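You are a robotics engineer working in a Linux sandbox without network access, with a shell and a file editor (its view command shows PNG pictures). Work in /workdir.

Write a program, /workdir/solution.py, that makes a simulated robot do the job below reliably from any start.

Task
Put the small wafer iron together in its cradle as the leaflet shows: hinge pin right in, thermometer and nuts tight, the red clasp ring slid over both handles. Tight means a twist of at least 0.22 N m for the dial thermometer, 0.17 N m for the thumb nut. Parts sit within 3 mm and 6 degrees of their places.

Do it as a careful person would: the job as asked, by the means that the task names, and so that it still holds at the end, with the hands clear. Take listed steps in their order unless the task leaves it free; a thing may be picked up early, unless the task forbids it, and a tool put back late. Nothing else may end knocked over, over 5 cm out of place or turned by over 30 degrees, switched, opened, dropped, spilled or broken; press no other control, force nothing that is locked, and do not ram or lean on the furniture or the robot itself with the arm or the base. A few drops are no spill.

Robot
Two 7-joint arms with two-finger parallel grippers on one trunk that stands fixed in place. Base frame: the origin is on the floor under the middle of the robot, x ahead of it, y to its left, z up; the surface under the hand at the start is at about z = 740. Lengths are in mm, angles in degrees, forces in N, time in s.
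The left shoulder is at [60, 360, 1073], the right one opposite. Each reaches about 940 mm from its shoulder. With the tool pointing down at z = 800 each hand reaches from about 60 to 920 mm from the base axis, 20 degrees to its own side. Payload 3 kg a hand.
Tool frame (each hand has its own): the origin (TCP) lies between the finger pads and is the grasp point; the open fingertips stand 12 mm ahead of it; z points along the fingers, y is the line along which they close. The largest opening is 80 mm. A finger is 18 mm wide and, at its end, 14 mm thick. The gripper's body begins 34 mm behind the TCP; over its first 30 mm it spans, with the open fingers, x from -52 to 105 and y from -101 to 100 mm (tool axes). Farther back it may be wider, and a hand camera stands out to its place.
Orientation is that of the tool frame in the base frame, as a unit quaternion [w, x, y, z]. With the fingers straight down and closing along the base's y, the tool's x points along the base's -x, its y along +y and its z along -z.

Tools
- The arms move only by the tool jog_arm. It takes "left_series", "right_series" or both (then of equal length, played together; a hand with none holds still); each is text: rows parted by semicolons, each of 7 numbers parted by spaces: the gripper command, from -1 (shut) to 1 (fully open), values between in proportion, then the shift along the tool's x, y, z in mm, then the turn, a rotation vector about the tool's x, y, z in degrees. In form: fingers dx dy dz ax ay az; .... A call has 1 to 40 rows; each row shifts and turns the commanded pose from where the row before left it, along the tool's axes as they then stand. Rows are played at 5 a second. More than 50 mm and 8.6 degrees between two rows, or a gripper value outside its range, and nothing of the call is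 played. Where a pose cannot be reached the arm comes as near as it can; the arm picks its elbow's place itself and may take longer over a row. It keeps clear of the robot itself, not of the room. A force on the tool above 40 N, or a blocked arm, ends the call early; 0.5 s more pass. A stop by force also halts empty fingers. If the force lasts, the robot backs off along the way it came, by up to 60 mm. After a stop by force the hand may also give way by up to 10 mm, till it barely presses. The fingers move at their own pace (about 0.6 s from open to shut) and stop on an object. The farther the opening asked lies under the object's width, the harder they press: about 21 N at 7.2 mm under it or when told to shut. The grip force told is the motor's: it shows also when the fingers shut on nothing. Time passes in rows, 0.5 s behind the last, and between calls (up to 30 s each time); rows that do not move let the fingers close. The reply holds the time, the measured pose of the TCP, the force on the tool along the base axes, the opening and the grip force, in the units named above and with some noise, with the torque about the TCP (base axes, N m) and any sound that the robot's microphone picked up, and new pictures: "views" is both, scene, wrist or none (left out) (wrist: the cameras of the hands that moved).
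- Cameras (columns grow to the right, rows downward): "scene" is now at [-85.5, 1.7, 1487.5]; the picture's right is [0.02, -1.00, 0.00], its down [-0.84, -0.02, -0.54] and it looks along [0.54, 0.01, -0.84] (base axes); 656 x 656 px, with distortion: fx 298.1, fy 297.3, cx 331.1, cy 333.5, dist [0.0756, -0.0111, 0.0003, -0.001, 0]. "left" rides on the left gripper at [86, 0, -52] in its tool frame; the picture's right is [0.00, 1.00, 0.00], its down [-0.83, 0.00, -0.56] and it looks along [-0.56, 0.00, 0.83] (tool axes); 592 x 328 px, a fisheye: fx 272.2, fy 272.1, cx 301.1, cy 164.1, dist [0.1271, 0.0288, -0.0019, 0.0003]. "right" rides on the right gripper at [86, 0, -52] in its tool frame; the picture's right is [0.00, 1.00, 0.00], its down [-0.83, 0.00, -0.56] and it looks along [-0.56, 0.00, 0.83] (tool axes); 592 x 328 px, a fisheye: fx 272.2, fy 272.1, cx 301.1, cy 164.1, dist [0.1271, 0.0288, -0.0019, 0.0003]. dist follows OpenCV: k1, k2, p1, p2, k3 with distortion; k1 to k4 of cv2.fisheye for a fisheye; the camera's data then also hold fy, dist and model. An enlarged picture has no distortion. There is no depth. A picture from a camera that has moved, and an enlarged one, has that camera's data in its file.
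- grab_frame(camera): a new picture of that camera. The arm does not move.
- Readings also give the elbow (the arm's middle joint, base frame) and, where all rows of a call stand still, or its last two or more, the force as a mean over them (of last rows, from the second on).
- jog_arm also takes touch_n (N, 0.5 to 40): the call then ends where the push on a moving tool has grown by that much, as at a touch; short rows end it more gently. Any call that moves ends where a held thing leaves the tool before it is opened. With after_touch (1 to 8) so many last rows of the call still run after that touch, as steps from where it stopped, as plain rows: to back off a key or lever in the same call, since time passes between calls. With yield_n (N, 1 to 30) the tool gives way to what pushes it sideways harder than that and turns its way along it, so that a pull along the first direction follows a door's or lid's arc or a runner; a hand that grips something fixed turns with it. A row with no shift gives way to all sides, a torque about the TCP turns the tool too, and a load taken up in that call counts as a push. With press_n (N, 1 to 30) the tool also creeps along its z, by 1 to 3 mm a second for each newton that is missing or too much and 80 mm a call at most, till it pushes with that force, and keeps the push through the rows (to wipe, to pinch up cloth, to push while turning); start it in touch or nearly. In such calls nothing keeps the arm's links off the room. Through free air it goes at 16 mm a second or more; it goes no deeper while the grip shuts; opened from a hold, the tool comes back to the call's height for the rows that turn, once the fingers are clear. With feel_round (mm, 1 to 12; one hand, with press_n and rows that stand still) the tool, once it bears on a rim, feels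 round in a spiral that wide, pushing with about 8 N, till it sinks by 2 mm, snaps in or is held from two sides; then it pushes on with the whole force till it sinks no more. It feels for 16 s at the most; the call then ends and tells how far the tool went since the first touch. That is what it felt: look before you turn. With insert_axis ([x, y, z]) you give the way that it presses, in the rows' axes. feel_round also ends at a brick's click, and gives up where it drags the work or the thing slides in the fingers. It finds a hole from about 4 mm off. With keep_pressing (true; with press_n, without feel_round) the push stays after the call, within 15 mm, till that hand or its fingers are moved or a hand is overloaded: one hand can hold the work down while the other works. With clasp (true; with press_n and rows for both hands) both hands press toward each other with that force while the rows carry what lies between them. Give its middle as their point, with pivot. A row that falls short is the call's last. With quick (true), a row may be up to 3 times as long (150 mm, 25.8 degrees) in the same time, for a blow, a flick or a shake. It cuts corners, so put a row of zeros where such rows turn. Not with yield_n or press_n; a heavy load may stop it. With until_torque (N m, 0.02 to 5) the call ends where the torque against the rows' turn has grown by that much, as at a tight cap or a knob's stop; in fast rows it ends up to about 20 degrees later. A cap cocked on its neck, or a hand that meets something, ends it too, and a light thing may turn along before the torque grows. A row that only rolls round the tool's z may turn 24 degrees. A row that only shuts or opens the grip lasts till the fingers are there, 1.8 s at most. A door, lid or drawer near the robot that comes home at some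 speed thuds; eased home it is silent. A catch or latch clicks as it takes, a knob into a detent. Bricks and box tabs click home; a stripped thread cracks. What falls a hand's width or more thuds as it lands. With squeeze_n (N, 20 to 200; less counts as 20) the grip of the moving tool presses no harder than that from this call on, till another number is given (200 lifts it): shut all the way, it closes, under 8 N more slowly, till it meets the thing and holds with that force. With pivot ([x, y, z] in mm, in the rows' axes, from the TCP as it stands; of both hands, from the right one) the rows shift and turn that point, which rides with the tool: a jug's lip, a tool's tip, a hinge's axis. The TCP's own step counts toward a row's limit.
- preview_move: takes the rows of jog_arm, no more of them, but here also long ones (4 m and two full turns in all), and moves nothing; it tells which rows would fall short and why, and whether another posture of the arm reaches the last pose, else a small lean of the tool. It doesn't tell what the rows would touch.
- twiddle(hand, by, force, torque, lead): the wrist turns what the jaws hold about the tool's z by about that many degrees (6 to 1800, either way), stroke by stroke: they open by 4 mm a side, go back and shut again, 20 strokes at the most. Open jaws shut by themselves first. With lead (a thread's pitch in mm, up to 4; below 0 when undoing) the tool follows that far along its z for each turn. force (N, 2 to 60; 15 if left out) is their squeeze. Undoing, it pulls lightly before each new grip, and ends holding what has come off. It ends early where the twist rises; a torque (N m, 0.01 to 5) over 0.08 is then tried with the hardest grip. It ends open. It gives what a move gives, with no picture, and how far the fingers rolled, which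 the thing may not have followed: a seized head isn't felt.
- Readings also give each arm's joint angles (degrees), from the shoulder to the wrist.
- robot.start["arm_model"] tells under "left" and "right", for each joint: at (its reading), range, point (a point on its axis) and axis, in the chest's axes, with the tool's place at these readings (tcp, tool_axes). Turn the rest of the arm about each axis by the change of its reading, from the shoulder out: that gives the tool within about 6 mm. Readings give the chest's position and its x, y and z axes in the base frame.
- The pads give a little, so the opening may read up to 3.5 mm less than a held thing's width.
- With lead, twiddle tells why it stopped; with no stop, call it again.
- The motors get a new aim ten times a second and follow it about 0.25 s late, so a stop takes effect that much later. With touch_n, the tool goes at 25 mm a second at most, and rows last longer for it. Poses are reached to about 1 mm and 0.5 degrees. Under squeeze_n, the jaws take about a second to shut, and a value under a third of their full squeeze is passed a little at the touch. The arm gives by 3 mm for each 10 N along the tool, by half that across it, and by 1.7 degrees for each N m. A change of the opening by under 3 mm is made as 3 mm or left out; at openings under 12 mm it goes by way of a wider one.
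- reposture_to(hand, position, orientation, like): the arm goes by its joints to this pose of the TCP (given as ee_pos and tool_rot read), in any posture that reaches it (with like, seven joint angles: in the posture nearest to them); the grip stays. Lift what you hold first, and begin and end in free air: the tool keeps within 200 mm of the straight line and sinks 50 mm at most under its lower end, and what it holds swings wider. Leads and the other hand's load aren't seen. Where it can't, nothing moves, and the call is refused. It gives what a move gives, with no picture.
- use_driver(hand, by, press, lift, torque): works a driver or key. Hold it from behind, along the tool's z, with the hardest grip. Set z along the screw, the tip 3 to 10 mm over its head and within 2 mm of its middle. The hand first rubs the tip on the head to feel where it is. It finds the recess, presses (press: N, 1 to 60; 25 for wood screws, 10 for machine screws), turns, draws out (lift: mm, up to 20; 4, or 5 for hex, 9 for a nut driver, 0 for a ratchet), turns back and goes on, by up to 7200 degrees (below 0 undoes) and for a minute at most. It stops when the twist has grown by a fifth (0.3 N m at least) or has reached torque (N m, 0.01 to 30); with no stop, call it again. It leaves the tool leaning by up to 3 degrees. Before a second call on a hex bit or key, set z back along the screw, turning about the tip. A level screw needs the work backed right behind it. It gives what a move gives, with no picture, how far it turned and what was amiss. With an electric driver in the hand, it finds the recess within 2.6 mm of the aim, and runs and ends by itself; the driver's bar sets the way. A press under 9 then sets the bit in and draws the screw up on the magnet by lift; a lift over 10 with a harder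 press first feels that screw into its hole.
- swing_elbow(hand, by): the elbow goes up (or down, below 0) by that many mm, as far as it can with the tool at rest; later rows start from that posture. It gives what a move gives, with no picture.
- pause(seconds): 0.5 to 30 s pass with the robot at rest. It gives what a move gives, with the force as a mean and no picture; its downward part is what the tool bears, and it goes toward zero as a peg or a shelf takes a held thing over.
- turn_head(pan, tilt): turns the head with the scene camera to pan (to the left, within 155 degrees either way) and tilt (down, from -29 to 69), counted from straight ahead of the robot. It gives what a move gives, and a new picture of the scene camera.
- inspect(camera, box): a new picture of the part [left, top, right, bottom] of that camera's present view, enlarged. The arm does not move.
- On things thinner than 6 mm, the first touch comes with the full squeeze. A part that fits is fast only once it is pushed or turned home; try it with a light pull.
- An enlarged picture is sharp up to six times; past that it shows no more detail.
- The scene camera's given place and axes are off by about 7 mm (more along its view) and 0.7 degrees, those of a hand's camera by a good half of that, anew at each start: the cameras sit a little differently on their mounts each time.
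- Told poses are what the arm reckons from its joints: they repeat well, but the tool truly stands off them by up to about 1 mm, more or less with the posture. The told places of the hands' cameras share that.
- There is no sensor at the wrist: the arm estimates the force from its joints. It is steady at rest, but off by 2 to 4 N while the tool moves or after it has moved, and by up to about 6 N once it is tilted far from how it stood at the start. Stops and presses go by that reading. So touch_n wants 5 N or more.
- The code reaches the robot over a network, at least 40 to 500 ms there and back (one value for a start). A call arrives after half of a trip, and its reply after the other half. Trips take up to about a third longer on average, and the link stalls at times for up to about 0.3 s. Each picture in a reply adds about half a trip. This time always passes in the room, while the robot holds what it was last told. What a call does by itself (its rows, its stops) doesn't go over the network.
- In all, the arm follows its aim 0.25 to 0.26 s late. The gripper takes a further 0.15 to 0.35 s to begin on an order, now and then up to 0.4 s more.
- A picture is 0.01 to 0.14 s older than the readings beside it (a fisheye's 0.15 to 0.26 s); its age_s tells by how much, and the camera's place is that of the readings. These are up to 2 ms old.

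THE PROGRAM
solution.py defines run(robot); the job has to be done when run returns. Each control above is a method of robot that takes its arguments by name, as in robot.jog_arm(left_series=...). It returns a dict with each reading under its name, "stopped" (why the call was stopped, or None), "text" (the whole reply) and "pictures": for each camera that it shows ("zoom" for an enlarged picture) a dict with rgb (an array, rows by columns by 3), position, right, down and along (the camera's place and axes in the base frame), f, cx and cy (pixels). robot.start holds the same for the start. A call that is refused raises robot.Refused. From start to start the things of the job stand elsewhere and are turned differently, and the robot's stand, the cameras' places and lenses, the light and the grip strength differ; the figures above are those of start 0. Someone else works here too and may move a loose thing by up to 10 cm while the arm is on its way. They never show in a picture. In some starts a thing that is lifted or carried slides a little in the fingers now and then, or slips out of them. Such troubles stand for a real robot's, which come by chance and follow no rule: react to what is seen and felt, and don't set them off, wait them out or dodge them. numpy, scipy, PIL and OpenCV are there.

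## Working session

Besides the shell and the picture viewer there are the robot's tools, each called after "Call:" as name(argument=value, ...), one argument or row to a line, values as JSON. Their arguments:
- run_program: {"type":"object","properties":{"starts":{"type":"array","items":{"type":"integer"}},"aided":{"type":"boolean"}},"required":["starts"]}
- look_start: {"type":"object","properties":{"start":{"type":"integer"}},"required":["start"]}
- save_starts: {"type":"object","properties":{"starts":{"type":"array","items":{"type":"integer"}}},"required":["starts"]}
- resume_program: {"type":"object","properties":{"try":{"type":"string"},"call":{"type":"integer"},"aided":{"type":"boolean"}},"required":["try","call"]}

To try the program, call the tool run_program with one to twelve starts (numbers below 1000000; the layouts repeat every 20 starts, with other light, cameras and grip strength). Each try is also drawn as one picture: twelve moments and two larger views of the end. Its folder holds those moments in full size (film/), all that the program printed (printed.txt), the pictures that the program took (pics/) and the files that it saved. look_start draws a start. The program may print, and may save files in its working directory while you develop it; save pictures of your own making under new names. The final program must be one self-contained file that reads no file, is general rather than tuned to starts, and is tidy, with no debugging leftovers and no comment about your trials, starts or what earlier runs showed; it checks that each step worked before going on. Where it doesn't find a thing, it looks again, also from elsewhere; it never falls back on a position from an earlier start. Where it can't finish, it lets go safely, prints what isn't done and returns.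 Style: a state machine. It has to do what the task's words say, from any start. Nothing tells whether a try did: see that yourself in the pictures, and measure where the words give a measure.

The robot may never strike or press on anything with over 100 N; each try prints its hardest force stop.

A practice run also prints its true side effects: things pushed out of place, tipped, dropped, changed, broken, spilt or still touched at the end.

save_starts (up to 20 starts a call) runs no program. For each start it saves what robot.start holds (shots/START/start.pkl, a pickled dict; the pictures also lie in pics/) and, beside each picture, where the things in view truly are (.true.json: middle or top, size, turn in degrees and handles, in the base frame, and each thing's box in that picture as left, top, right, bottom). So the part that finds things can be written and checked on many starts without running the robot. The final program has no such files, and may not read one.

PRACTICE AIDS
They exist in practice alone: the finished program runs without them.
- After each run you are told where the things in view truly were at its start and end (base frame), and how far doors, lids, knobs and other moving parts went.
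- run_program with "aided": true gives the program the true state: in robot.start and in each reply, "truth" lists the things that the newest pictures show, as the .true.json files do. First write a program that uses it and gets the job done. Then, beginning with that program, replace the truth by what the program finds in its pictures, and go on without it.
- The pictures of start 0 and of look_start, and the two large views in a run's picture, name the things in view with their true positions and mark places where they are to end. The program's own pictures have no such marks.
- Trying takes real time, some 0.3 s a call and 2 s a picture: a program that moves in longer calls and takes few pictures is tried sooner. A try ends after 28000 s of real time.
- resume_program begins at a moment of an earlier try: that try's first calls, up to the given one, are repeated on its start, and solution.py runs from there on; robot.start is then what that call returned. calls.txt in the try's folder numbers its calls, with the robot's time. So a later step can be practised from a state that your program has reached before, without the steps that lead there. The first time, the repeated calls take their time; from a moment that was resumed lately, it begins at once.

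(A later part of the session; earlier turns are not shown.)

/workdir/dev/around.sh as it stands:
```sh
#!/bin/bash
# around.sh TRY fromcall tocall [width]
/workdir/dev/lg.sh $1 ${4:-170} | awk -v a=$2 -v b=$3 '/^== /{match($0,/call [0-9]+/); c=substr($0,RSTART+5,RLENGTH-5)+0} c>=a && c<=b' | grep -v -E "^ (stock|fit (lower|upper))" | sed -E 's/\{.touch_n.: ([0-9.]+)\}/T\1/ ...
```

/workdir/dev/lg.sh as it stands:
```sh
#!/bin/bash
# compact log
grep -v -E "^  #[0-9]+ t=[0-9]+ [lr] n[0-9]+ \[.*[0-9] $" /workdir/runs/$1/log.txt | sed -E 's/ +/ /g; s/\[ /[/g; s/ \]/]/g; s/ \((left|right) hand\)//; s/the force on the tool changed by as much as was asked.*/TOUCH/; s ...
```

Call:
run_program(
  starts=[52,53,54,55,56,57,58,59,66,67,70,71],
)

```text
start 52: the program ran to its end; ended at 1118 s after 320 calls; force stops 0; side effects: none; picture: runs/030_start52/film.png
truly, at the start (base frame, mm): upper baking plate middle [334.0, 28.0, 766.0], turned -102.0 degrees; hinge pin middle [357.0, -294.0, 756.0], turned -87.0 degrees; heat cover middle [688.0, 202.0, 751.0], turned 178.0 degrees; handle grip middle [530.0, -472.0, 747.0], turned 57.0 degrees; clasp ring middle [296.0, -549.0, 754.0], turned 128.0 degrees; heat spacer middle [411.0, -495.0, 745.0], turned 103.0 degrees; heat spacer middle [477.0, -142.0, 745.0], turned 65.0 degrees; dial thermometer middle [525.0, -345.0, 752.0], turned -134.0 degrees; thumb nut middle [367.0, -392.0, 754.0], turned -2.0 degrees; thumb nut middle [378.0, -554.0, 746.0], turned -120.0 degrees; small iron lower half middle [542.0, -105.0, 779.0], turned -90.0 degrees; leaflet middle [761.0, -145.0, 873.0], turned -87.0 degrees; iron parts board middle [363.0, -359.0, 746.0], turned -87.0 degrees
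truly, at the end (base frame, mm): upper baking plate middle [541.0, -105.0, 801.0], turned -90.0 degrees; hinge pin middle [537.0, 70.0, 784.0], turned -91.0 degrees; heat cover middle [542.0, -24.0, 799.0], turned 148.0 degrees; handle grip middle [541.0, -198.0, 805.0], turned 91.0 degrees; clasp ring middle [541.0, -266.0, 778.0], turned 90.0 degrees; heat spacer middle [541.0, -228.0, 793.0], turned 103.0 degrees; heat spacer middle [541.0, -168.0, 793.0], turned 20.0 degrees; dial thermometer middle [541.0, -23.0, 822.0], turned -123.0 degrees; thumb nut middle [541.0, -228.0, 818.0], turned -2.0 degrees; thumb nut middle [541.0, -168.0, 818.0], turned -91.0 degrees; take-home box left lid wing middle [348.0, -818.0, 741.0], turned to 0.0 degrees (shut 90.0, open 0.0); take-home box lid flap middle [452.0, -722.0, 741.0], turned to 0.0 degrees (shut 90.0, open 0.0); knob rest middle [327.0, 535.0, 746.0], turned -90.0 degrees; burner cup middle [417.0, 505.0, 766.0], turned -90.0 degrees; take-home box lid middle [452.0, -820.0, 741.0], turned to 0.0 degrees (shut 90.0, open 0.0); canister bay cover middle [492.0, 605.0, 753.0], turned -90.0 degrees
truly, parts that move: take-home box left lid wing turns from 90 (shut) to 0 (open) degrees: 0 at the start, 0 to 0 on the way, 0 at the end; take-home box lid flap turns from 90 (shut) to 0 (open) degrees: 0 at the start, 0 to 0 on the way, 0 at the end; take-home box lid turns from 90 (shut) to 0 (open) degrees: 0 at the start, 0 to 0 on the way, 0 at the end; take-home box left back ear turns from 90 (shut) to 0 (open) degrees: 0 at the start, 0 to 0 on the way, 0 at the end; take-home box right lid wing turns from 90 (shut) to 0 (open) degrees: 0 at the start, 0 to 0 on the way, 0 at the end
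The wafer iron is put together.

start 53: the program ran to its end; ended at 1073 s after 300 calls; force stops 0; side effects: none; picture: runs/030_start53/film.png
truly, at the start (base frame, mm): upper baking plate middle [531.0, 185.0, 766.0], turned -90.0 degrees; hinge pin middle [526.0, -121.0, 756.0], turned -89.0 degrees; heat cover middle [734.0, 421.0, 751.0], turned 17.0 degrees; handle grip middle [777.0, -293.0, 747.0], turned -179.0 degrees; clasp ring middle [593.0, -422.0, 754.0], turned -3.0 degrees; heat spacer middle [457.0, -33.0, 745.0], turned 78.0 degrees; heat spacer middle [484.0, -359.0, 745.0], turned 63.0 degrees; dial thermometer middle [755.0, -225.0, 752.0], turned 159.0 degrees; thumb nut middle [546.0, -197.0, 754.0], turned -134.0 degrees; thumb nut middle [577.0, -248.0, 754.0], turned -89.0 degrees; iron parts board middle [529.0, -186.0, 746.0], turned -89.0 degrees; small iron lower half middle [692.0, 45.0, 779.0], turned -90.0 degrees; take-home box lid flap middle [602.0, -572.0, 741.0], turned to 0.0 degrees (shut 90.0, open 0.0)
truly, at the end (base frame, mm): upper baking plate middle [693.0, 45.0, 801.0], turned -90.0 degrees; hinge pin middle [685.0, 221.0, 784.0], turned -90.0 degrees; heat cover middle [693.0, 127.0, 799.0], turned 1.0 degrees; handle grip middle [693.0, -48.0, 805.0], turned -90.0 degrees; clasp ring middle [692.0, -115.0, 778.0], turned 90.0 degrees; heat spacer middle [692.0, -78.0, 793.0], turned 47.0 degrees; heat spacer middle [692.0, -18.0, 793.0], turned 92.0 degrees; dial thermometer middle [693.0, 127.0, 822.0], turned -175.0 degrees; thumb nut middle [692.0, -78.0, 818.0], turned -132.0 degrees; thumb nut middle [693.0, -18.0, 818.0], turned -91.0 degrees; gas knob middle [471.0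, 685.0, 768.0], turned -90.0 degrees; knob rest middle [477.0, 685.0, 746.0], turned -90.0 degrees; take-home box left lid wing middle [499.0, -667.0, 741.0], turned to 0.0 degrees (shut 90.0, open 0.0); take-home box left back ear middle [489.0, -774.0, 741.0], turned to 0.0 degrees (shut 90.0, open 0.0); burner cap middle [512.0, 585.0, 748.0], turned -90.0 degrees; burner cup middle [567.0, 655.0, 766.0], turned -90.0 degrees
truly, parts that move: take-home box lid flap turns from 90 (shut) to 0 (open) degrees: 0 at the start, 0 to 0 on the way, 0 at the end; take-home box left lid wing turns from 90 (shut) to 0 (open) degrees: 0 at the start, 0 to 0 on the way, 0 at the end; take-home box left back ear turns from 90 (shut) to 0 (open) degrees: 0 at the start, 0 to 0 on the way, 0 at the end; take-home box left side turns from 90 (shut) to 0 (open) degrees: 0 at the start, 0 to 0 on the way, 0 at the end; take-home box lid turns from 90 (shut) to 0 (open) degrees: 0 at the start, 0 to 0 on the way, 0 at the end; take-home box right lid wing turns from 90 (shut) to 0 (open) degrees: 0 at the start, 0 to 0 on the way, 0 at the end
The wafer iron is put together.

start 54: the program ran to its end; ended at 1185 s after 334 calls; force stops 0; side effects: none; picture: runs/030_start54/film.png
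truly, at the start (base frame, mm): upper baking plate middle [413.0, 116.0, 766.0], turned 93.0 degrees; hinge pin middle [449.0, -315.0, 756.0], turned -89.0 degrees; heat cover middle [651.0, 149.0, 751.0], turned 147.0 degrees; handle grip middle [705.0, -429.0, 747.0], turned -11.0 degrees; clasp ring middle [384.0, -462.0, 762.0], turned -75.0 degrees; heat spacer middle [539.0, -160.0, 745.0], turned 102.0 degrees; heat spacer middle [528.0, -457.0, 753.0], turned -46.0 degrees; dial thermometer middle [637.0, -345.0, 752.0], turned 111.0 degrees; thumb nut middle [493.0, -368.0, 754.0], turned -76.0 degrees; thumb nut middle [473.0, -473.0, 754.0], turned -111.0 degrees; small iron lower half middle [642.0, -105.0, 779.0], turned -90.0 degrees; iron parts board middle [453.0, -380.0, 746.0], turned -89.0 degrees; leaflet middle [915.0, -112.0, 873.0], turned -85.0 degrees
truly, at the end (base frame, mm): upper baking plate middle [642.0, -106.0, 801.0], turned -91.0 degrees; hinge pin middle [637.0, 70.0, 784.0], turned -93.0 degrees; heat cover middle [643.0, -24.0, 799.0], turned 133.0 degrees; handle grip middle [641.0, -200.0, 805.0], turned 88.0 degrees; clasp ring middle [641.0, -267.0, 778.0], turned -91.0 degrees; heat spacer middle [641.0, -229.0, 793.0], turned 88.0 degrees; heat spacer middle [642.0, -170.0, 793.0], turned -29.0 degrees; dial thermometer middle [643.0, -24.0, 822.0], turned 117.0 degrees; thumb nut middle [641.0, -169.0, 818.0], turned -75.0 degrees; thumb nut middle [641.0, -229.0, 818.0], turned -110.0 degrees; gas knob middle [421.0, 535.0, 768.0], turned -90.0 degrees; take-home box left lid wing middle [449.0, -817.0, 741.0], turned to 0.0 degrees (shut 90.0, open 0.0); knob rest middle [427.0, 535.0, 746.0], turned -90.0 degrees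; take-home box lid flap middle [552.0, -722.0, 741.0], turned to 0.0 degrees (shut 90.0, open 0.0); burner cup middle [517.0, 505.0, 766.0], turned -90.0 degrees; take-home box left back ear middle [439.0, -924.0, 741.0], turned to 0.0 degrees (shut 90.0, open 0.0)
truly, parts that move: take-home box left lid wing turns from 90 (shut) to 0 (open) degrees: 0 at the start, 0 to 0 on the way, 0 at the end; take-home box lid flap turns from 90 (shut) to 0 (open) degrees: 0 at the start, 0 to 0 on the way, 0 at the end; take-home box left back ear turns from 90 (shut) to 0 (open) degrees: 0 at the start, 0 to 0 on the way, 0 at the end; take-home box lid turns from 90 (shut) to 0 (open) degrees: 0 at the start, 0 to 0 on the way, 0 at the end
[197] carry: the right arm did not get through: stopped in row 4 (right hand): the held thing left the tool; the commanded pose is now the measured one
The wafer iron is put together.

start 55: the program ran to its end; ended at 1173 s after 341 calls; force stops 0; side effects: none; picture: runs/030_start55/film.png
truly, at the start (base frame, mm): upper baking plate middle [417.0, 190.0, 766.0], turned -105.0 degrees; hinge pin middle [462.0, -186.0, 756.0], turned -88.0 degrees; heat cover middle [699.0, 252.0, 751.0], turned -68.0 degrees; handle grip middle [609.0, -381.0, 747.0], turned -97.0 degrees; clasp ring middle [414.0, -432.0, 754.0], turned 19.0 degrees; heat spacer middle [798.0, -386.0, 745.0], turned 1.0 degrees; heat spacer middle [536.0, -274.0, 753.0], turned 158.0 degrees; dial thermometer middle [712.0, -331.0, 752.0], turned 79.0 degrees; thumb nut middle [497.0, -254.0, 754.0], turned -88.0 degrees; thumb nut middle [525.0, -362.0, 750.0], turned 158.0 degrees; small iron lower half middle [642.0,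 -55.0, 779.0], turned -90.0 degrees; iron parts board middle [467.0, -251.0, 746.0], turned -88.0 degrees; leaflet middle [875.0, -74.0, 873.0], turned -93.0 degrees; pan support middle [672.0, 527.0, 775.0], turned -90.0 degrees; pan support middle [632.0, 527.0, 775.0], turned -90.0 degrees; pan support middle [712.0, 527.0, 775.0], turned -90.0 degrees
truly, at the end (base frame, mm): upper baking plate middle [643.0, -56.0, 801.0], turned -91.0 degrees; hinge pin middle [638.0, 119.0, 784.0], turned -91.0 degrees; heat cover middle [644.0, 25.0, 799.0], turned -84.0 degrees; handle grip middle [641.0, -149.0, 805.0], turned -90.0 degrees; clasp ring middle [641.0, -217.0, 778.0], turned 90.0 degrees; heat spacer middle [641.0, -179.0, 793.0], turned 15.0 degrees; heat spacer middle [641.0, -119.0, 793.0], turned -154.0 degrees; dial thermometer middle [644.0, 26.0, 822.0], turned 94.0 degrees; thumb nut middle [642.0, -119.0, 818.0], turned -102.0 degrees; thumb nut middle [641.0, -179.0, 818.0], turned 137.0 degrees; gas knob middle [421.0, 585.0, 768.0], turned -90.0 degrees; take-home box left lid wing middle [449.0, -767.0, 741.0], turned to 0.0 degrees (shut 90.0, open 0.0); knob rest middle [427.0, 585.0, 746.0], turned -90.0 degrees; take-home box left back ear middle [439.0, -874.0, 741.0], turned to 0.0 degrees (shut 90.0, open 0.0); burner cup middle [517.0, 555.0, 766.0], turned -90.0 degrees; take-home box lid flap middle [552.0, -672.0, 741.0], turned to 0.0 degrees (shut 90.0, open 0.0)
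truly, parts that move: take-home box left lid wing turns from 90 (shut) to 0 (open) degrees: 0 at the start, 0 to 0 on the way, 0 at the end; take-home box left back ear turns from 90 (shut) to 0 (open) degrees: 0 at the start, 0 to 0 on the way, 0 at the end; take-home box lid flap turns from 90 (shut) to 0 (open) degrees: 0 at the start, 0 to 0 on the way, 0 at the end; take-home box lid turns from 90 (shut) to 0 (open) degrees: 0 at the start, 0 to 0 on the way, 0 at the end
[247] carry: the right arm did not get through: stopped in row 10 (right hand): the held thing left the tool; the commanded pose is now the measured one
[265] grasp: the right arm did not get through: stopped in row 7 (right hand): the held thing left the tool; the commanded pose is now the measured one
The wafer iron is put together.

start 56: the program ran to its end; ended at 1127 s after 289 calls; force stops 0; side effects: none; picture: runs/030_start56/film.png
truly, at the start (base frame, mm): upper baking plate middle [483.0, 225.0, 766.0], turned 79.0 degrees; hinge pin middle [524.0, -230.0, 756.0], turned -90.0 degrees; heat cover middle [687.0, 310.0, 751.0], turned 94.0 degrees; handle grip middle [531.0, -135.0, 747.0], turned 14.0 degrees; clasp ring middle [422.0, -380.0, 754.0], turned -71.0 degrees; heat spacer middle [564.0, -72.0, 745.0], turned 132.0 degrees; heat spacer middle [671.0, -388.0, 745.0], turned -150.0 degrees; dial thermometer middle [754.0, -353.0, 752.0], turned -31.0 degrees; thumb nut middle [557.0, -300.0, 754.0], turned -90.0 degrees; thumb nut middle [645.0, -343.0, 746.0], turned 86.0 degrees; small iron lower half middle [692.0, -55.0, 779.0], turned -90.0 degrees; iron parts board middle [527.0, -295.0, 746.0], turned -90.0 degrees; leaflet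 middle [918.0, -113.0, 873.0], turned -93.0 degrees; take-home box lid flap middle [602.0, -672.0, 741.0], turned to 0.0 degrees (shut 90.0, open 0.0)
truly, at the end (base frame, mm): upper baking plate middle [692.0, -55.0, 801.0], turned -90.0 degrees; hinge pin middle [686.0, 121.0, 784.0], turned -92.0 degrees; heat cover middle [692.0, 27.0, 799.0], turned 63.0 degrees; handle grip middle [692.0, -148.0, 805.0], turned 90.0 degrees; clasp ring middle [692.0, -215.0, 778.0], turned -90.0 degrees; heat spacer middle [692.0, -178.0, 793.0], turned 119.0 degrees; heat spacer middle [692.0, -118.0, 793.0], turned -134.0 degrees; dial thermometer middle [692.0, 27.0, 822.0], turned -21.0 degrees; thumb nut middle [692.0, -118.0, 818.0], turned -89.0 degrees; thumb nut middle [692.0, -178.0, 818.0], turned 85.0 degrees; gas knob middle [471.0, 585.0, 768.0], turned -90.0 degrees; take-home box left lid wing middle [499.0, -767.0, 741.0], turned to 0.0 degrees (shut 90.0, open 0.0); knob rest middle [477.0, 585.0, 746.0], turned -90.0 degrees; take-home box left back ear middle [489.0, -874.0, 741.0], turned to 0.0 degrees (shut 90.0, open 0.0); burner cup middle [567.0, 555.0, 766.0], turned -90.0 degrees; burner cap middle [512.0, 485.0, 748.0], turned -90.0 degrees
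truly, parts that move: take-home box lid flap turns from 90 (shut) to 0 (open) degrees: 0 at the start, 0 to 0 on the way, 0 at the end; take-home box left lid wing turns from 90 (shut) to 0 (open) degrees: 0 at the start, 0 to 0 on the way, 0 at the end; take-home box left back ear turns from 90 (shut) to 0 (open) degrees: 0 at the start, 0 to 0 on the way, 0 at the end; take-home box lid turns from 90 (shut) to 0 (open) degrees: 0 at the start, 0 to 0 on the way, 0 at the end
The wafer iron is put together.

start 57: the program ran to its end; ended at 1212 s after 351 calls; force stops 0; side effects: none; picture: runs/030_start57/film.png
truly, at the start (base frame, mm): upper baking plate middle [415.0, 173.0, 766.0], turned -88.0 degrees; hinge pin middle [424.0, -123.0, 756.0], turned -95.0 degrees; heat cover middle [690.0, 332.0, 751.0], turned 6.0 degrees; handle grip middle [570.0, -257.0, 747.0], turned -87.0 degrees; clasp ring middle [363.0, -391.0, 754.0], turned -40.0 degrees; heat spacer middle [427.0, -91.0, 753.0], turned -2.0 degrees; heat spacer middle [470.0, -45.0, 745.0], turned -160.0 degrees; dial thermometer middle [660.0, -230.0, 752.0], turned 63.0 degrees; thumb nut middle [472.0, -201.0, 754.0], turned -68.0 degrees; thumb nut middle [469.0, -334.0, 746.0], turned -123.0 degrees; small iron lower half middle [592.0, 45.0, 779.0], turned -90.0 degrees; iron parts board middle [421.0, -188.0, 746.0], turned -95.0 degrees; leaflet middle [824.0, -34.0, 873.0], turned -91.0 degrees; take-home box lid flap middle [502.0, -572.0, 741.0], turned to 0.0 degrees (shut 90.0, open 0.0)
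truly, at the end (base frame, mm): upper baking plate middle [591.0, 45.0, 801.0], turned -90.0 degrees; hinge pin middle [585.0, 221.0, 784.0], turned -90.0 degrees; heat cover middle [591.0, 127.0, 799.0], turned -24.0 degrees; handle grip middle [591.0, -48.0, 805.0], turned -91.0 degrees; clasp ring middle [591.0, -115.0, 778.0], turned -90.0 degrees; heat spacer middle [591.0, -18.0, 793.0], turned 87.0 degrees; heat spacer middle [591.0, -78.0, 793.0], turned -130.0 degrees; dial thermometer middle [591.0, 127.0, 822.0], turned 84.0 degrees; thumb nut middle [592.0, -78.0, 818.0], turned -68.0 degrees; thumb nut middle [592.0, -18.0, 818.0], turned -105.0 degrees; gas knob middle [371.0, 685.0, 768.0], turned -90.0 degrees; knob rest middle [377.0, 685.0, 746.0], turned -90.0 degrees; take-home box left lid wing middle [399.0, -667.0, 741.0], turned to 0.0 degrees (shut 90.0, open 0.0); burner cup middle [467.0, 655.0, 766.0], turned -90.0 degrees; take-home box left back ear middle [389.0, -774.0, 741.0], turned to 0.0 degrees (shut 90.0, open 0.0); burner cap middle [412.0, 585.0, 748.0], turned -90.0 degrees
truly, parts that move: take-home box lid flap turns from 90 (shut) to 0 (open) degrees: 0 at the start, 0 to 0 on the way, 0 at the end; take-home box left lid wing turns from 90 (shut) to 0 (open) degrees: 0 at the start, 0 to 0 on the way, 0 at the end; take-home box left back ear turns from 90 (shut) to 0 (open) degrees: 0 at the start, 0 to 0 on the way, 0 at the end; take-home box left side turns from 90 (shut) to 0 (open) degrees: 0 at the start, 0 to 0 on the way, 0 at the end; take-home box lid turns from 90 (shut) to 0 (open) degrees: 0 at the start, 0 to 0 on the way, 0 at the end; take-home box back wall turns from 90 (shut) to 0 (open) degrees: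 -0 at the start, -0 to -0 on the way, -0 at the end
[84] carry: the seat of the hinge pin is not in sight
[89] carry: the seat of the hinge pin is not in sight
[110] carry: the seat of the hinge pin is not in sight
The wafer iron is put together.

start 58: the program ran to its end; ended at 1174 s after 360 calls; force stops 0; side effects: none; picture: runs/030_start58/film.png
truly, at the start (base frame, mm): upper baking plate middle [470.0, 193.0, 766.0], turned -90.0 degrees; hinge pin middle [455.0, -118.0, 756.0], turned -88.0 degrees; heat cover middle [751.0, 359.0, 751.0], turned 88.0 degrees; handle grip middle [642.0, -312.0, 747.0], turned -22.0 degrees; clasp ring middle [388.0, -347.0, 754.0], turned -48.0 degrees; heat spacer middle [714.0, -11.0, 745.0], turned -10.0 degrees; heat spacer middle [370.0, 165.0, 745.0], turned 21.0 degrees; dial thermometer middle [711.0, -188.0, 752.0], turned 102.0 degrees; thumb nut middle [490.0, -187.0, 754.0], turned -88.0 degrees; thumb nut middle [509.0, -223.0, 754.0], turned -177.0 degrees; small iron lower half middle [642.0, 45.0, 779.0], turned -90.0 degrees; iron parts board middle [460.0, -183.0, 746.0], turned -88.0 degrees; leaflet middle [917.0, 40.0, 873.0], turned -86.0 degrees; pan support middle [592.0, 627.0, 775.0], turned -90.0 degrees; pan support middle [632.0, 627.0, 775.0], turned -90.0 degrees; burner cap middle [462.0, 585.0, 748.0], turned -90.0 degrees
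truly, at the end (base frame, mm): upper baking plate middle [642.0, 45.0, 801.0], turned -90.0 degrees; hinge pin middle [636.0, 221.0, 784.0], turned -91.0 degrees; heat cover middle [643.0, 126.0, 799.0], turned 71.0 degrees; handle grip middle [642.0, -48.0, 805.0], turned 90.0 degrees; clasp ring middle [641.0, -116.0, 778.0], turned -91.0 degrees; heat spacer middle [642.0, -18.0, 793.0], turned 34.0 degrees; heat spacer middle [642.0, -78.0, 793.0], turned 22.0 degrees; dial thermometer middle [643.0, 127.0, 822.0], turned 109.0 degrees; thumb nut middle [642.0, -18.0, 818.0], turned -106.0 degrees; thumb nut middle [641.0, -78.0, 818.0], turned 165.0 degrees; gas knob middle [421.0, 685.0, 768.0], turned -90.0 degrees; knob rest middle [427.0, 685.0, 746.0], turned -90.0 degrees; take-home box left lid wing middle [448.0, -668.0, 741.0], turned to 0.0 degrees (shut 90.0, open 0.0); take-home box left back ear middle [439.0, -774.0, 741.0], turned to 0.0 degrees (shut 90.0, open 0.0); burner cup middle [517.0, 655.0, 766.0], turned -90.0 degrees; burner cap middle [462.0, 585.0, 748.0], turned -90.0 degrees
truly, parts that move: take-home box left lid wing turns from 90 (shut) to 0 (open) degrees: 0 at the start, 0 to 0 on the way, 0 at the end; take-home box left back ear turns from 90 (shut) to 0 (open) degrees: 0 at the start, 0 to 0 on the way, 0 at the end; take-home box left side turns from 90 (shut) to 0 (open) degrees: 0 at the start, 0 to 0 on the way, 0 at the end; take-home box lid turns from 90 (shut) to 0 (open) degrees: 0 at the start, 0 to 0 on the way, 0 at the end; take-home box back wall turns from 90 (shut) to 0 (open) degrees: -0 at the start, -0 to -0 on the way, -0 at the end; take-home box lid flap turns from 90 (shut) to 0 (open) degrees: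 0 at the start, 0 to 0 on the way, 0 at the end
[209] choose: the left arm did not get through: out of reach
[223] grasp: the handle grip has been moved
The wafer iron is put together.

start 59: the program ran to its end; ended at 1090 s after 318 calls; force stops 0; side effects: none; picture: runs/030_start59/film.png
truly, at the start (base frame, mm): upper baking plate middle [378.0, 13.0, 766.0], turned -88.0 degrees; hinge pin middle [412.0, -278.0, 756.0], turned -93.0 degrees; heat cover middle [573.0, 210.0, 751.0], turned -54.0 degrees; handle grip middle [681.0, -463.0, 747.0], turned 90.0 degrees; clasp ring middle [413.0, -443.0, 762.0], turned 88.0 degrees; heat spacer middle [548.0, -271.0, 745.0], turned -45.0 degrees; heat spacer middle [476.0, -357.0, 753.0], turned 163.0 degrees; dial thermometer middle [599.0, -377.0, 752.0], turned -70.0 degrees; thumb nut middle [434.0, -370.0, 754.0], turned 23.0 degrees; thumb nut middle [454.0, -505.0, 746.0], turned 168.0 degrees; small iron lower half middle [592.0, -105.0, 779.0], turned -90.0 degrees; iron parts board middle [412.0, -343.0, 746.0], turned -93.0 degrees; leaflet middle [821.0, -78.0, 873.0], turned -78.0 degrees
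truly, at the end (base frame, mm): upper baking plate middle [592.0, -105.0, 801.0], turned -90.0 degrees; hinge pin middle [586.0, 71.0, 784.0], turned -90.0 degrees; heat cover middle [593.0, -23.0, 799.0], turned -71.0 degrees; handle grip middle [592.0, -198.0, 805.0], turned 90.0 degrees; clasp ring middle [591.0, -265.0, 778.0], turned 90.0 degrees; heat spacer middle [592.0, -168.0, 793.0], turned -46.0 degrees; heat spacer middle [591.0, -228.0, 793.0], turned 178.0 degrees; dial thermometer middle [592.0, -23.0, 822.0], turned -58.0 degrees; thumb nut middle [591.0, -228.0, 818.0], turned 24.0 degrees; thumb nut middle [592.0, -168.0, 818.0], turned -175.0 degrees; gas knob middle [371.0, 535.0, 768.0], turned -90.0 degrees; take-home box left lid wing middle [399.0, -817.0, 741.0], turned to 0.0 degrees (shut 90.0, open 0.0); knob rest middle [377.0, 535.0, 746.0], turned -90.0 degrees; take-home box lid flap middle [502.0, -722.0, 741.0], turned to 0.0 degrees (shut 90.0, open 0.0); burner cup middle [467.0, 505.0, 766.0], turned -90.0 degrees; take-home box lid middle [502.0, -820.0, 741.0], turned to 0.0 degrees (shut 90.0, open 0.0)
truly, parts that move: take-home box left lid wing turns from 90 (shut) to 0 (open) degrees: 0 at the start, 0 to 0 on the way, 0 at the end; take-home box lid flap turns from 90 (shut) to 0 (open) degrees: 0 at the start, 0 to 0 on the way, 0 at the end; take-home box lid turns from 90 (shut) to 0 (open) degrees: 0 at the start, 0 to 0 on the way, 0 at the end; take-home box left back ear turns from 90 (shut) to 0 (open) degrees: 0 at the start, 0 to 0 on the way, 0 at the end; take-home box right lid wing turns from 90 (shut) to 0 (open) degrees: 0 at the start, 0 to 0 on the way, 0 at the end
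[311] check: the left arm did not get through: out of reach
The wafer iron is put together.

start 66: the program ran to its end; ended at 358 s after 171 calls; force stops 0; side effects: none; picture: runs/030_start66/film.png
truly, at the start (base frame, mm): upper baking plate middle [550.0, 193.0, 766.0], turned -91.0 degrees; hinge pin middle [550.0, -89.0, 756.0], turned -87.0 degrees; heat cover middle [777.0, 365.0, 751.0], turned 88.0 degrees; handle grip middle [908.0, -318.0, 747.0], turned 31.0 degrees; clasp ring middle [698.0, -252.0, 754.0], turned -142.0 degrees; heat spacer middle [665.0, -185.0, 745.0], turned 122.0 degrees; heat spacer middle [586.0, -322.0, 745.0], turned -111.0 degrees; dial thermometer middle [801.0, -189.0, 752.0], turned -107.0 degrees; thumb nut middle [611.0, -153.0, 754.0], turned 41.0 degrees; thumb nut middle [606.0, -261.0, 752.0], turned 77.0 degrees; iron parts board middle [556.0, -154.0, 746.0], turned -87.0 degrees; small iron lower half middle [742.0, 45.0, 779.0], turned -90.0 degrees; take-home box lid flap middle [652.0, -572.0, 741.0], turned to 0.0 degrees (shut 90.0, open 0.0); take-home box left lid wing middle [549.0, -667.0, 741.0], turned to 0.0 degrees (shut 90.0, open 0.0); take-home box lid middle [652.0, -670.0, 741.0], turned to 0.0 degrees (shut 90.0, open 0.0)
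truly, at the end (base frame, mm): upper baking plate middle [550.0, 193.0, 766.0], turned -91.0 degrees; hinge pin middle [550.0, -89.0, 756.0], turned -87.0 degrees; heat cover middle [777.0, 365.0, 751.0], turned 88.0 degrees; handle grip middle [908.0, -318.0, 747.0], turned 31.0 degrees; clasp ring middle [698.0, -252.0, 754.0], turned -142.0 degrees; heat spacer middle [665.0, -185.0, 745.0], turned 122.0 degrees; heat spacer middle [586.0, -322.0, 745.0], turned -111.0 degrees; dial thermometer middle [801.0, -189.0, 752.0], turned -107.0 degrees; thumb nut middle [611.0, -153.0, 754.0], turned 41.0 degrees; thumb nut middle [606.0, -261.0, 752.0], turned 77.0 degrees; small iron lower half middle [742.0, 45.0, 779.0], turned -90.0 degrees; iron parts board middle [556.0, -154.0, 746.0], turned -87.0 degrees; leaflet middle [975.0, -8.0, 873.0], turned -93.0 degrees; gas knob middle [521.0, 685.0, 768.0], turned -90.0 degrees; knob rest middle [527.0, 685.0, 746.0], turned -90.0 degrees; burner cap middle [562.0, 585.0, 748.0], turned -90.0 degrees
truly, parts that move: take-home box lid flap turns from 90 (shut) to 0 (open) degrees: 0 at the start, 0 to 0 on the way, 0 at the end; take-home box left lid wing turns from 90 (shut) to 0 (open) degrees: 0 at the start, 0 to 0 on the way, 0 at the end; take-home box lid turns from 90 (shut) to 0 (open) degrees: 0 at the start, 0 to 0 on the way, 0 at the end; take-home box left back ear turns from 90 (shut) to 0 (open) degrees: 0 at the start, 0 to 0 on the way, 0 at the end; take-home box left side turns from 90 (shut) to 0 (open) degrees: 0 at the start, 0 to 0 on the way, 0 at the end
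[26] calibrate: the right camera does not agree with the iron
[55] calibrate: the right camera does not agree with the iron
[84] calibrate: the right camera does not agree with the iron
[113] calibrate: the right camera does not agree with the iron
[142] calibrate: the right camera does not agree with the iron
[171] calibrate: the right camera does not agree with the iron
dev stop 171

start 67: the program ran to its end; ended at 1175 s after 366 calls; force stops 0; side effects: none; picture: runs/030_start67/film.png
truly, at the start (base frame, mm): upper baking plate middle [542.0, 263.0, 766.0], turned 101.0 degrees; hinge pin middle [563.0, -173.0, 756.0], turned -95.0 degrees; heat cover middle [741.0, 373.0, 751.0], turned -174.0 degrees; handle grip middle [723.0, -335.0, 747.0], turned -68.0 degrees; clasp ring middle [588.0, -422.0, 754.0], turned 125.0 degrees; heat spacer middle [484.0, -259.0, 753.0], turned -162.0 degrees; heat spacer middle [605.0, 8.0, 745.0], turned -14.0 degrees; dial thermometer middle [853.0, -283.0, 752.0], turned -124.0 degrees; thumb nut middle [568.0, -273.0, 754.0], turned 35.0 degrees; thumb nut middle [635.0, -390.0, 746.0], turned -162.0 degrees; iron parts board middle [560.0, -238.0, 746.0], turned -95.0 degrees; small iron lower half middle [742.0, -5.0, 779.0], turned -90.0 degrees
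truly, at the end (base frame, mm): upper baking plate middle [741.0, -5.0, 801.0], turned -90.0 degrees; hinge pin middle [736.0, 171.0, 784.0], turned -91.0 degrees; heat cover middle [741.0, 77.0, 799.0], turned 171.0 degrees; handle grip middle [742.0, -98.0, 805.0], turned -90.0 degrees; clasp ring middle [741.0, -165.0, 778.0], turned 89.0 degrees; heat spacer middle [741.0, -69.0, 793.0], turned -146.0 degrees; heat spacer middle [742.0, -128.0, 793.0], turned -29.0 degrees; dial thermometer middle [741.0, 77.0, 822.0], turned -72.0 degrees; thumb nut middle [741.0, -128.0, 818.0], turned 23.0 degrees; thumb nut middle [741.0, -68.0, 818.0], turned -161.0 degrees; gas knob middle [521.0, 635.0, 768.0], turned -90.0 degrees; knob rest middle [527.0, 635.0, 746.0], turned -90.0 degrees; take-home box left lid wing middle [549.0, -717.0, 741.0], turned to 0.0 degrees (shut 90.0, open 0.0); take-home box left back ear middle [539.0, -824.0, 741.0], turned to 0.0 degrees (shut 90.0, open 0.0); burner cap middle [562.0, 535.0, 748.0], turned -90.0 degrees; burner cup middle [617.0, 605.0, 766.0], turned -90.0 degrees
truly, parts that move: take-home box left lid wing turns from 90 (shut) to 0 (open) degrees: 0 at the start, 0 to 0 on the way, 0 at the end; take-home box left back ear turns from 90 (shut) to 0 (open) degrees: 0 at the start, 0 to 0 on the way, 0 at the end; take-home box lid flap turns from 90 (shut) to 0 (open) degrees: 0 at the start, 0 to 0 on the way, 0 at the end; take-home box lid turns from 90 (shut) to 0 (open) degrees: 0 at the start, 0 to 0 on the way, 0 at the end; take-home box right lid wing turns from 90 (shut) to 0 (open) degrees: 0 at the start, 0 to 0 on the way, 0 at the end
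The wafer iron is put together.

start 70: the program ran to its end; ended at 1233 s after 383 calls; force stops 0; side effects: none; picture: runs/030_start70/film.png
truly, at the start (base frame, mm): upper baking plate middle [519.0, 160.0, 766.0], turned -90.0 degrees; hinge pin middle [497.0, -168.0, 756.0], turned -85.0 degrees; heat cover middle [731.0, 300.0, 751.0], turned -75.0 degrees; handle grip middle [667.0, -369.0, 747.0], turned 163.0 degrees; clasp ring middle [410.0, -306.0, 747.0], turned 172.0 degrees; heat spacer middle [518.0, -92.0, 745.0], turned -112.0 degrees; heat spacer middle [572.0, -295.0, 753.0], turned 163.0 degrees; dial thermometer middle [638.0, -270.0, 752.0], turned -115.0 degrees; thumb nut middle [518.0, -274.0, 754.0], turned 62.0 degrees; thumb nut middle [532.0, -325.0, 754.0], turned -100.0 degrees; iron parts board middle [506.0, -233.0, 746.0], turned -85.0 degrees; small iron lower half middle [692.0, -5.0, 779.0], turned -90.0 degrees; take-home box lid flap middle [602.0, -622.0, 741.0], turned to 0.0 degrees (shut 90.0, open 0.0); leaflet middle [928.0, -33.0, 873.0], turned -97.0 degrees
truly, at the end (base frame, mm): upper baking plate middle [693.0, -5.0, 801.0], turned -90.0 degrees; hinge pin middle [686.0, 171.0, 784.0], turned -90.0 degrees; heat cover middle [693.0, 77.0, 799.0], turned -104.0 degrees; handle grip middle [693.0, -98.0, 805.0], turned -90.0 degrees; clasp ring middle [694.0, -165.0, 778.0], turned -89.0 degrees; heat spacer middle [693.0, -128.0, 793.0], turned -127.0 degrees; heat spacer middle [693.0, -68.0, 793.0], turned -167.0 degrees; dial thermometer middle [692.0, 77.0, 822.0], turned -131.0 degrees; thumb nut middle [693.0, -128.0, 818.0], turned 48.0 degrees; thumb nut middle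 [693.0, -68.0, 818.0], turned -83.0 degrees; gas knob middle [471.0, 635.0, 768.0], turned -90.0 degrees; knob rest middle [477.0, 635.0, 746.0], turned -90.0 degrees; take-home box left lid wing middle [499.0, -717.0, 741.0], turned to 0.0 degrees (shut 90.0, open 0.0); take-home box left back ear middle [489.0, -824.0, 741.0], turned to 0.0 degrees (shut 90.0, open 0.0); burner cup middle [567.0, 605.0, 766.0], turned -90.0 degrees; burner cap middle [512.0, 535.0, 748.0], turned -90.0 degrees
truly, parts that move: take-home box lid flap turns from 90 (shut) to 0 (open) degrees: 0 at the start, 0 to 0 on the way, 0 at the end; take-home box left lid wing turns from 90 (shut) to 0 (open) degrees: 0 at the start, 0 to 0 on the way, 0 at the end; take-home box left back ear turns from 90 (shut) to 0 (open) degrees: 0 at the start, 0 to 0 on the way, 0 at the end; take-home box left side turns from 90 (shut) to 0 (open) degrees: 0 at the start, 0 to 0 on the way, 0 at the end; take-home box lid turns from 90 (shut) to 0 (open) degrees: 0 at the start, 0 to 0 on the way, 0 at the end; take-home box right lid wing turns from 90 (shut) to 0 (open) degrees: 0 at the start, 0 to 0 on the way, 0 at the end
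[68] grasp: the left arm did not get through: stopped in row 7 (left hand): the held thing left the tool; the commanded pose is now the measured one
[137] push: the thermometer stuck 13 mm short
[347] push: the clasp ring stuck 5 mm short
The wafer iron is put together.

start 71: the program ran to its end; ended at 418 s after 198 calls; force stops 0; side effects: none; picture: runs/030_start71/film.png
truly, at the start (base frame, mm): upper baking plate middle [524.0, -24.0, 766.0], turned 99.0 degrees; hinge pin middle [561.0, -317.0, 756.0], turned -92.0 degrees; heat cover middle [851.0, 227.0, 751.0], turned 51.0 degrees; handle grip middle [693.0, -384.0, 747.0], turned 93.0 degrees; clasp ring middle [458.0, -428.0, 747.0], turned 167.0 degrees; heat spacer middle [805.0, -155.0, 745.0], turned 174.0 degrees; heat spacer middle [792.0, -238.0, 745.0], turned 108.0 degrees; dial thermometer middle [765.0, -409.0, 752.0], turned 151.0 degrees; thumb nut middle [606.0, -420.0, 754.0], turned 35.0 degrees; thumb nut middle [556.0, -492.0, 752.0], turned 94.0 degrees; iron parts board middle [562.0, -382.0, 746.0], turned -92.0 degrees; small iron lower half middle [742.0, -105.0, 779.0], turned -90.0 degrees
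truly, at the end (base frame, mm): upper baking plate middle [743.0, -107.0, 801.0], turned -90.0 degrees; hinge pin middle [739.0, 69.0, 784.0], turned -90.0 degrees; heat cover middle [743.0, -25.0, 799.0], turned -10.0 degrees; handle grip middle [693.0, -384.0, 747.0], turned 93.0 degrees; clasp ring middle [458.0, -428.0, 747.0], turned 167.0 degrees; heat spacer middle [622.0, 75.0, 745.0], turned -71.0 degrees; heat spacer middle [582.0, 15.0, 745.0], turned -131.0 degrees; dial thermometer middle [766.0, -410.0, 752.0], turned 157.0 degrees; thumb nut middle [606.0, -420.0, 754.0], turned 35.0 degrees; thumb nut middle [556.0, -492.0, 752.0], turned 94.0 degrees; iron parts board middle [562.0, -382.0, 746.0], turned -92.0 degrees; leaflet middle [989.0, -174.0, 873.0], turned -96.0 degrees; take-home box lid flap middle [652.0, -722.0, 741.0], turned to 0.0 degrees (shut 90.0, open 0.0); small iron lower half middle [742.0, -105.0, 779.0], turned -91.0 degrees; gas knob middle [521.0, 535.0, 768.0], turned -90.0 degrees; take-home box right lid wing middle [756.0, -818.0, 741.0], turned to 0.0 degrees (shut 90.0, open 0.0)
truly, parts that move: take-home box left lid wing turns from 90 (shut) to 0 (open) degrees: 0 at the start, 0 to 0 on the way, 0 at the end; take-home box lid flap turns from 90 (shut) to 0 (open) degrees: 0 at the start, 0 to 0 on the way, 0 at the end; take-home box left back ear turns from 90 (shut) to 0 (open) degrees: 0 at the start, 0 to 0 on the way, 0 at the end; take-home box right lid wing turns from 90 (shut) to 0 (open) degrees: 0 at the start, 0 to 0 on the way, 0 at the end
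[125] grasp: the heat cover has been moved
[167] carry: the right arm did not get through: out of reach
[170] carry: the right arm did not get through: out of reach
[189] carry: the right arm did not get through: out of reach
[192] carry: the right arm did not get through: out of reach
dev stop 198
```

```bash
cd /workdir; dev/lg.sh 030_start66 220 | head -24; echo; dev/around.sh 030_start71 150 175 260 | tail -30; cat /tmp/mock_out.txt | grep -c OK; grep -E "FAIL|STRETCH|HIT|TWIST|EXC|free way" /tmp/mock_out.txt | sed -E 's/ +/ /g; s/array//g' | cut -c1-420
```

```text
== find_iron (call 0)
 fit lower half [2] [32.32 0.61 -0. -0. 0. -2.12] 0.72
 fit lower half [2] [2.33 0.62 -0. -0. 0. -2.12] 0.72
 fit lower half [2] [62.24 0.54 -0. -0. 0. -2.09] 0.72
 fit leaflet [1] [-7.68 4.79 -0. 0. 0. -2.72] 0.66
== calibrate (call 5)
 fit lower half [3, 4, 5, 6, 7] [15.47 16.81 0.06 0. -0.04 0.27 0.09 -0.77 5.48 -0.14 -0.16 0.57 -0.16] 0.78
 fit lower half [8, 9, 10, 11, 12] [0.07 0.68 0.24 0.01 -0.01 -0.75 -0.7 -5.68 -8.62 -0.36 -0.38 0.46 0.37] 0.47
!! trouble the right camera does not agree with the iron
== recover (call 26)
== find_iron (call 29)
 fit lower half [14] [32.6 0.77 -0. -0. 0. -2.15] 0.72
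 fit lower half [14] [2.62 0.76 -0. -0. 0. -2.15] 0.72
 fit lower half [14] [61.89 0.43 -0. -0. 0. -1.95] 0.69
 fit leaflet [13] [-8.4 4.51 -0. -0. 0. -2.54] 0.65
== calibrate (call 34)
 fit lower half [15, 16, 17, 18, 19] [15.19 16.6 0.06 -0.02 -0.04 0.34 0.13 -0.66 6. -0.11 -0.19 0.52 -0.26] 0.78
 fit lower half [20, 21, 22, 23, 24] [0.15 1.32 0.32 0.01 -0. -0.84 -0.59 -6.3 -8.21 -0.52 -0.31 0.53 0.08] 0.47
!! trouble the right camera does not agree with the iron
== recover (call 55)
== find_iron (call 58)
 fit lower half [26] [32.75 0.74 -0. -0. 0. -2.13] 0.72
 fit lower half [26] [2.77 0.78 -0. -0. 0. -2.15] 0.72
 fit lower half [26] [62.7 0.74 -0. -0. 0. -2.12] 0.72

== check heat cover @152
 track upper plate [51] [0.41 0.41 -0.06] [0. 0.01 -0.2] 0.71 0.4s
 best heat cover [51] [742.3 -25. 799.] z [0. -0.01 1.] 0.76 of [0.75 0.75 0.75] [-0. 0.6]
== choose heat cover @153
 plan thermometer 0.0s right 0.7 open 57 take [765. -409. 764.] yaw 45 sw [0. -0.] put [743. -25. 834.] yaw 75 sw [0. -0.]
== measure thermometer @154
 plan thermometer 0.0s right 0.7 open 57 take [765. -409. 766.] yaw 45 sw [0. -0.] put [743. -25. 834.] yaw 75 sw [0. -0.]
 best thermometer [53, 54] [764.7 -408.9 753.9] z [-0. -0. 1.] 0.87 of [0.87] 
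== grasp thermometer @160
 fit thermometer [55] [-0.15 -0.54 -0.1 -0. 0. -0.] 0.86
 #164 t=350 r n13 T8 [764.5 -409.8 765.8] err [-0.02 -0.39 0.38] [-0.1 0.2 -0.1] F [-0.2 -0.4 0.4] w 57.4 0.0 
== carry thermometer @166
 #167 t=358 r n24 [749.7 -57.4 889.1] err [1.4 -52.24 34.16] [-0.2 0.1 -3.7] F [-1.4 0.1 -0.6] w 42.2 36.8 right hand out of reach, approached as far as the arm can: row 19 (row 19: joint 1 at its end (1 is at the shoulder); short by 5.0 mm and 0.0 degrees)
!! trouble the right arm did not get through: out of reach
== recover thermometer @167
== carry thermometer @169
 #170 t=361 r n6 [750. -57. 888.7] err [1.7 -51.84 33.76] [-0.2 0.1 -3.7] F [-0.7 -0.6 0.4] w 42.2 36.7 right hand out of reach, approached as far as the arm can: row 2 (row 2: joint 1 at its end (1 is at the shoulder); short by 19.0 mm and 1.0 degrees)
!! trouble the right arm did not get through: out of reach
== recover thermometer @170
== set_down thermometer @172
 #174 t=373 r n19 T6 [764.5 -410.1 766.4] err [-0.02 -0.69 3.98] [0. -0.1 0.] F [-0.1 -0.2 -0.3] w 42.2 36.0 TOUCH
53
1 3 FAIL 12s relay spacer 1 16.8 (([392., -44.]), ([0., 0., 1.])); drop spacer [ 511. -238.] [-1. 0. 0.]; move hinge pin [ 383. -199.]; move hinge pin [ 429. -176.]; drop hinge pin [466. 45.] [-1. 0. 0.]; !! measure no hand can take the hinge pin
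3 3 OK 32s move upper plate [419. 105.]; move upper plate [421. 23.]; move thermometer [ 602. -249.]; drop thumb nut [ 473. -260.] [-1. 0. 0.]; !! grasp the left arm has no free way; relay thumb nut 4 22.5 (([429., -4.]), ([-0.4, 0. , 0.9])); drop thumb nut [ 644. -149.] [-1. 0. 0.]; relay thumb nut 2 12 (([426., -4.]), ([-1., 0., 0.])); relay thumb nut 5 22.5 (([429., -4.]), ([-0.4, 0. , 0.9])); drop thumb nut [431.
6 3 FAIL 15s move upper plate [489. 262.]; move upper plate [491. 190.]; move upper plate [498. 248.]; drop upper plate [496. 255.] [0. 0. 1.]; drop heat cover [478. 206.] [0. 0. 1.]; !! search the heat cover is lost; relay thermometer 1 43 (([582., 16.]), ([0., 0., 1.])); drop handle grip [ 886. -273.] [0. 0. 1.]; !! measure no hand can take the handle grip
8 3 FAIL 23s relay spacer 1 16.8 (([422., 36.]), ([0., 0., 1.])); move handle grip [ 553. -118.]; relay handle grip 3 30 (([422., 486.]), ([0., 0., 1.])); move thermometer [ 545. -217.]; drop handle grip [431. 493.] [0. 0. 1.]; move handle grip [385. 501.]; drop handle grip [463. -12.] [0. 0. 1.]; !! measure no hand can take the handle grip
11 3 FAIL 13s relay spacer 3 16.8 (([582., 16.]), ([0., 0., 1.])); relay spacer 2 16.8 (([622., 76.]), ([0., 0., 1.])); move upper plate [491. -6.]; drop upper plate [487. 12.] [0. 0. 1.]; move upper plate [523. 46.]; drop upper plate [ 994. -119.] [0. 0. 1.]; !! search the upper plate is lost; !! measure no hand can take the upper plate
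12 3 FAIL 9s move spacer [429. -79.]; EXC _route(self.arm, goal, self.boxes(), self.bench.cloud()), **pace)
16 3 FAIL 4s move hinge pin [ 530. -257.]; move hinge pin [ 590. -235.]; !! measure no hand can take the hinge pin
18 3 FAIL 18s relay spacer 1 16.8 (([522., -14.]), ([0., 0., 1.])); move heat cover [769. 412.]; drop spacer [587. -36.] [-1. 0. 0.]; !! measure no hand can take the spacer
1 4 FAIL 22s move spacer [ 661. -259.]; move heat cover [574. 280.]; move spacer [ 746. -259.]; drop thumb nut [ 646. -230.] [-1. 0. 0.]; !! measure no hand can take the thumb nut
3 4 FAIL 6s move upper plate [342. 160.]; drop hinge pin [ 419. -183.] [-1. 0. 0.]; move hinge pin [ 437. -218.]; drop hinge pin [ 443. -229.] [-1. 0. 0.]; move hinge pin [ 513. -264.]; !! measure no hand can take the hinge pin
6 4 FAIL 10s drop heat cover [775. 366.] [0. 0. 1.]; relay thermometer 1 43 (([582., 16.]), ([0., 0., 1.])); move handle grip [1005. -310.]; !! measure no hand can take the handle grip
8 4 FAIL 9s relay spacer 1 16.8 (([422., 36.]), ([0., 0., 1.])); relay handle grip 3 30 (([422., 486.]), ([0., 0., 1.])); drop handle grip [521. 330.] [0. 0. 1.]; relay handle grip 2 30 (([422., 486.]), ([0., 0., 1.])); EXC _route(self.arm, goal, self.boxes(), self.bench.cloud()), **pace)
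11 4 FAIL 13s move spacer [ 846. -145.]; relay spacer 2 16.8 (([582., 16.]), ([0., 0., 1.])); move hinge pin [ 585. -257.]; !! measure no hand can take the hinge pin
12 4 FAIL 9s relay spacer 3 16.8 (([382., -14.]), ([0., 0., 1.])); move hinge pin [ 293. -227.]; !! measure no hand can take the hinge pin
18 4 FAIL 8s relay spacer 1 16.8 (([522., -14.]), ([0., 0., 1.])); move upper plate [359. 235.]; move upper plate [339. 299.]; drop upper plate [931. 490.] [0. 0. 1.]; !! search the upper plate is lost; !! measure no hand can take the upper plate
19 4 FAIL 22s relay spacer 1 16.8 (([432., -14.]), ([0., 0., 1.])); drop heat cover [584. 219.] [0. 0. 1.]; drop heat cover [590. 191.] [0. 0. 1.]; drop heat cover [593. 188.] [0. 0. 1.]; drop heat cover [557. 171.] [0. 0. 1.]; move heat cover [533. 218.]; drop handle grip [ 693. -217.] [0. 0. 1.]; !! measure no hand can take the handle grip
5 5 FAIL 7s move handle grip [484. -10.]; drop upper plate [573. 228.] [0. 0. 1.]; !! search the upper plate is lost; drop upper plate [453. 311.] [0. 0. 1.]; drop upper plate [456. 307.] [0. 0. 1.]; drop hinge pin [ 505. -107.] [-1. 0. 0.]; !! measure no hand can take the hinge pin
10 5 OK 40s move hinge pin [ 419. -141.]; move thermometer [ 642. -310.]; drop thermometer [ 643. -291.] [0. 0. 1.]; move clasp ring [ 372. -272.]; STRETCH recover 185 [ 373. -301. 816.]; STRETCH recover 176 [ 368. -300. 823.]; STRETCH recover 168 [ 364. -300. 831.]; STRETCH recover 161 [ 359. -299. 839.]; STRETCH search 143 [ 359. -299. 876.]; STRETCH search 133 [ 359. -299. 913.]; STRETCH search 133 [ 359. -299. 95
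11 5 FAIL 25s relay spacer 3 16.8 (([582., 16.]), ([0., 0., 1.])); relay spacer 2 16.8 (([622., 76.]), ([0., 0., 1.])); drop spacer [ 847. -134.] [0. 0. 1.]; move thermometer [ 781. -344.]; !! measure no hand can take the spacer; move spacer [627. 11.]
17 5 FAIL 6s move upper plate [343. 159.]; move upper plate [413. 205.]; drop heat cover [746. 284.] [0. 0. 1.]; !! search the heat cover is lost; drop heat cover [854. 28.] [0. 0. 1.]; !! measure no hand can take the heat cover
1 6 FAIL 17s relay spacer 1 16.8 (([392., -44.]), ([0., 0., 1.])); drop upper plate [414. 202.] [0. 0. 1.]; move handle grip [ 663. -382.]; drop thumb nut [ 635. -259.] [-1. 0. 0.]; !! measure no hand can take the thumb nut
3 6 FAIL 4s move upper plate [435. 90.]; drop heat cover [889. -61.] [0. 0. 1.]; !! search the heat cover is lost; !! measure no hand can take the heat cover
8 6 FAIL 24s relay spacer 1 16.8 (([422., 36.]), ([0., 0., 1.])); relay handle grip 3 30 (([422., 486.]), ([0., 0., 1.])); move spacer [471. -94.]; move spacer [ 414. -102.]; move spacer [365. -72.]; drop handle grip [466. -23.] [0. 0. 1.]; !! measure no hand can take the handle grip
9 6 FAIL 11s relay spacer 1 16.8 (([522., 36.]), ([0., 0., 1.])); drop thermometer [ 730. -121.] [0. 0. 1.]; drop thermometer [710. -36.] [0. 0. 1.]; !! measure no hand can take the thermometer
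10 6 FAIL 7s drop upper plate [1135. 22.] [0. 0. 1.]; !! search the upper plate is lost; !! choose the upper plate is not in sight
11 6 FAIL 17s relay spacer 3 16.8 (([582., 16.]), ([0., 0., 1.])); relay spacer 2 16.8 (([622., 76.]), ([0., 0., 1.])); drop spacer [618. 73.] [0. 0. 1.]; drop hinge pin [ 560. -313.] [-1. 0. 0.]; move heat cover [900. 281.]; drop thermometer [ 768. -411.] [0. 0. 1.]; move thermometer [ 714. -493.]; move thermometer [ 656. -461.]; drop handle grip [ 660. -258.] [0. 0. 1.]; !! measure no hand can take the handle grip
13 6 FAIL 6s drop upper plate [1160. 244.] [0. 0. 1.]; !! search the upper plate is lost; !! choose the upper plate is not in sight
14 6 FAIL 6s drop upper plate [1033. -292.] [0. 0. 1.]; !! search the upper plate is lost; !! choose the upper plate is not in sight
16 6 FAIL 11s drop upper plate [489. 230.] [0. 0. 1.]; move spacer [ 585. -424.]; move spacer [ 585. -484.]; drop handle grip [ 775. -128.] [0. 0. 1.]; !! measure no hand can take the handle grip
```

```bash
cd /workdir && python3 dev/vw.py 030_start66 1-12 -c 4 -s 400
```

```text
(no output)
```

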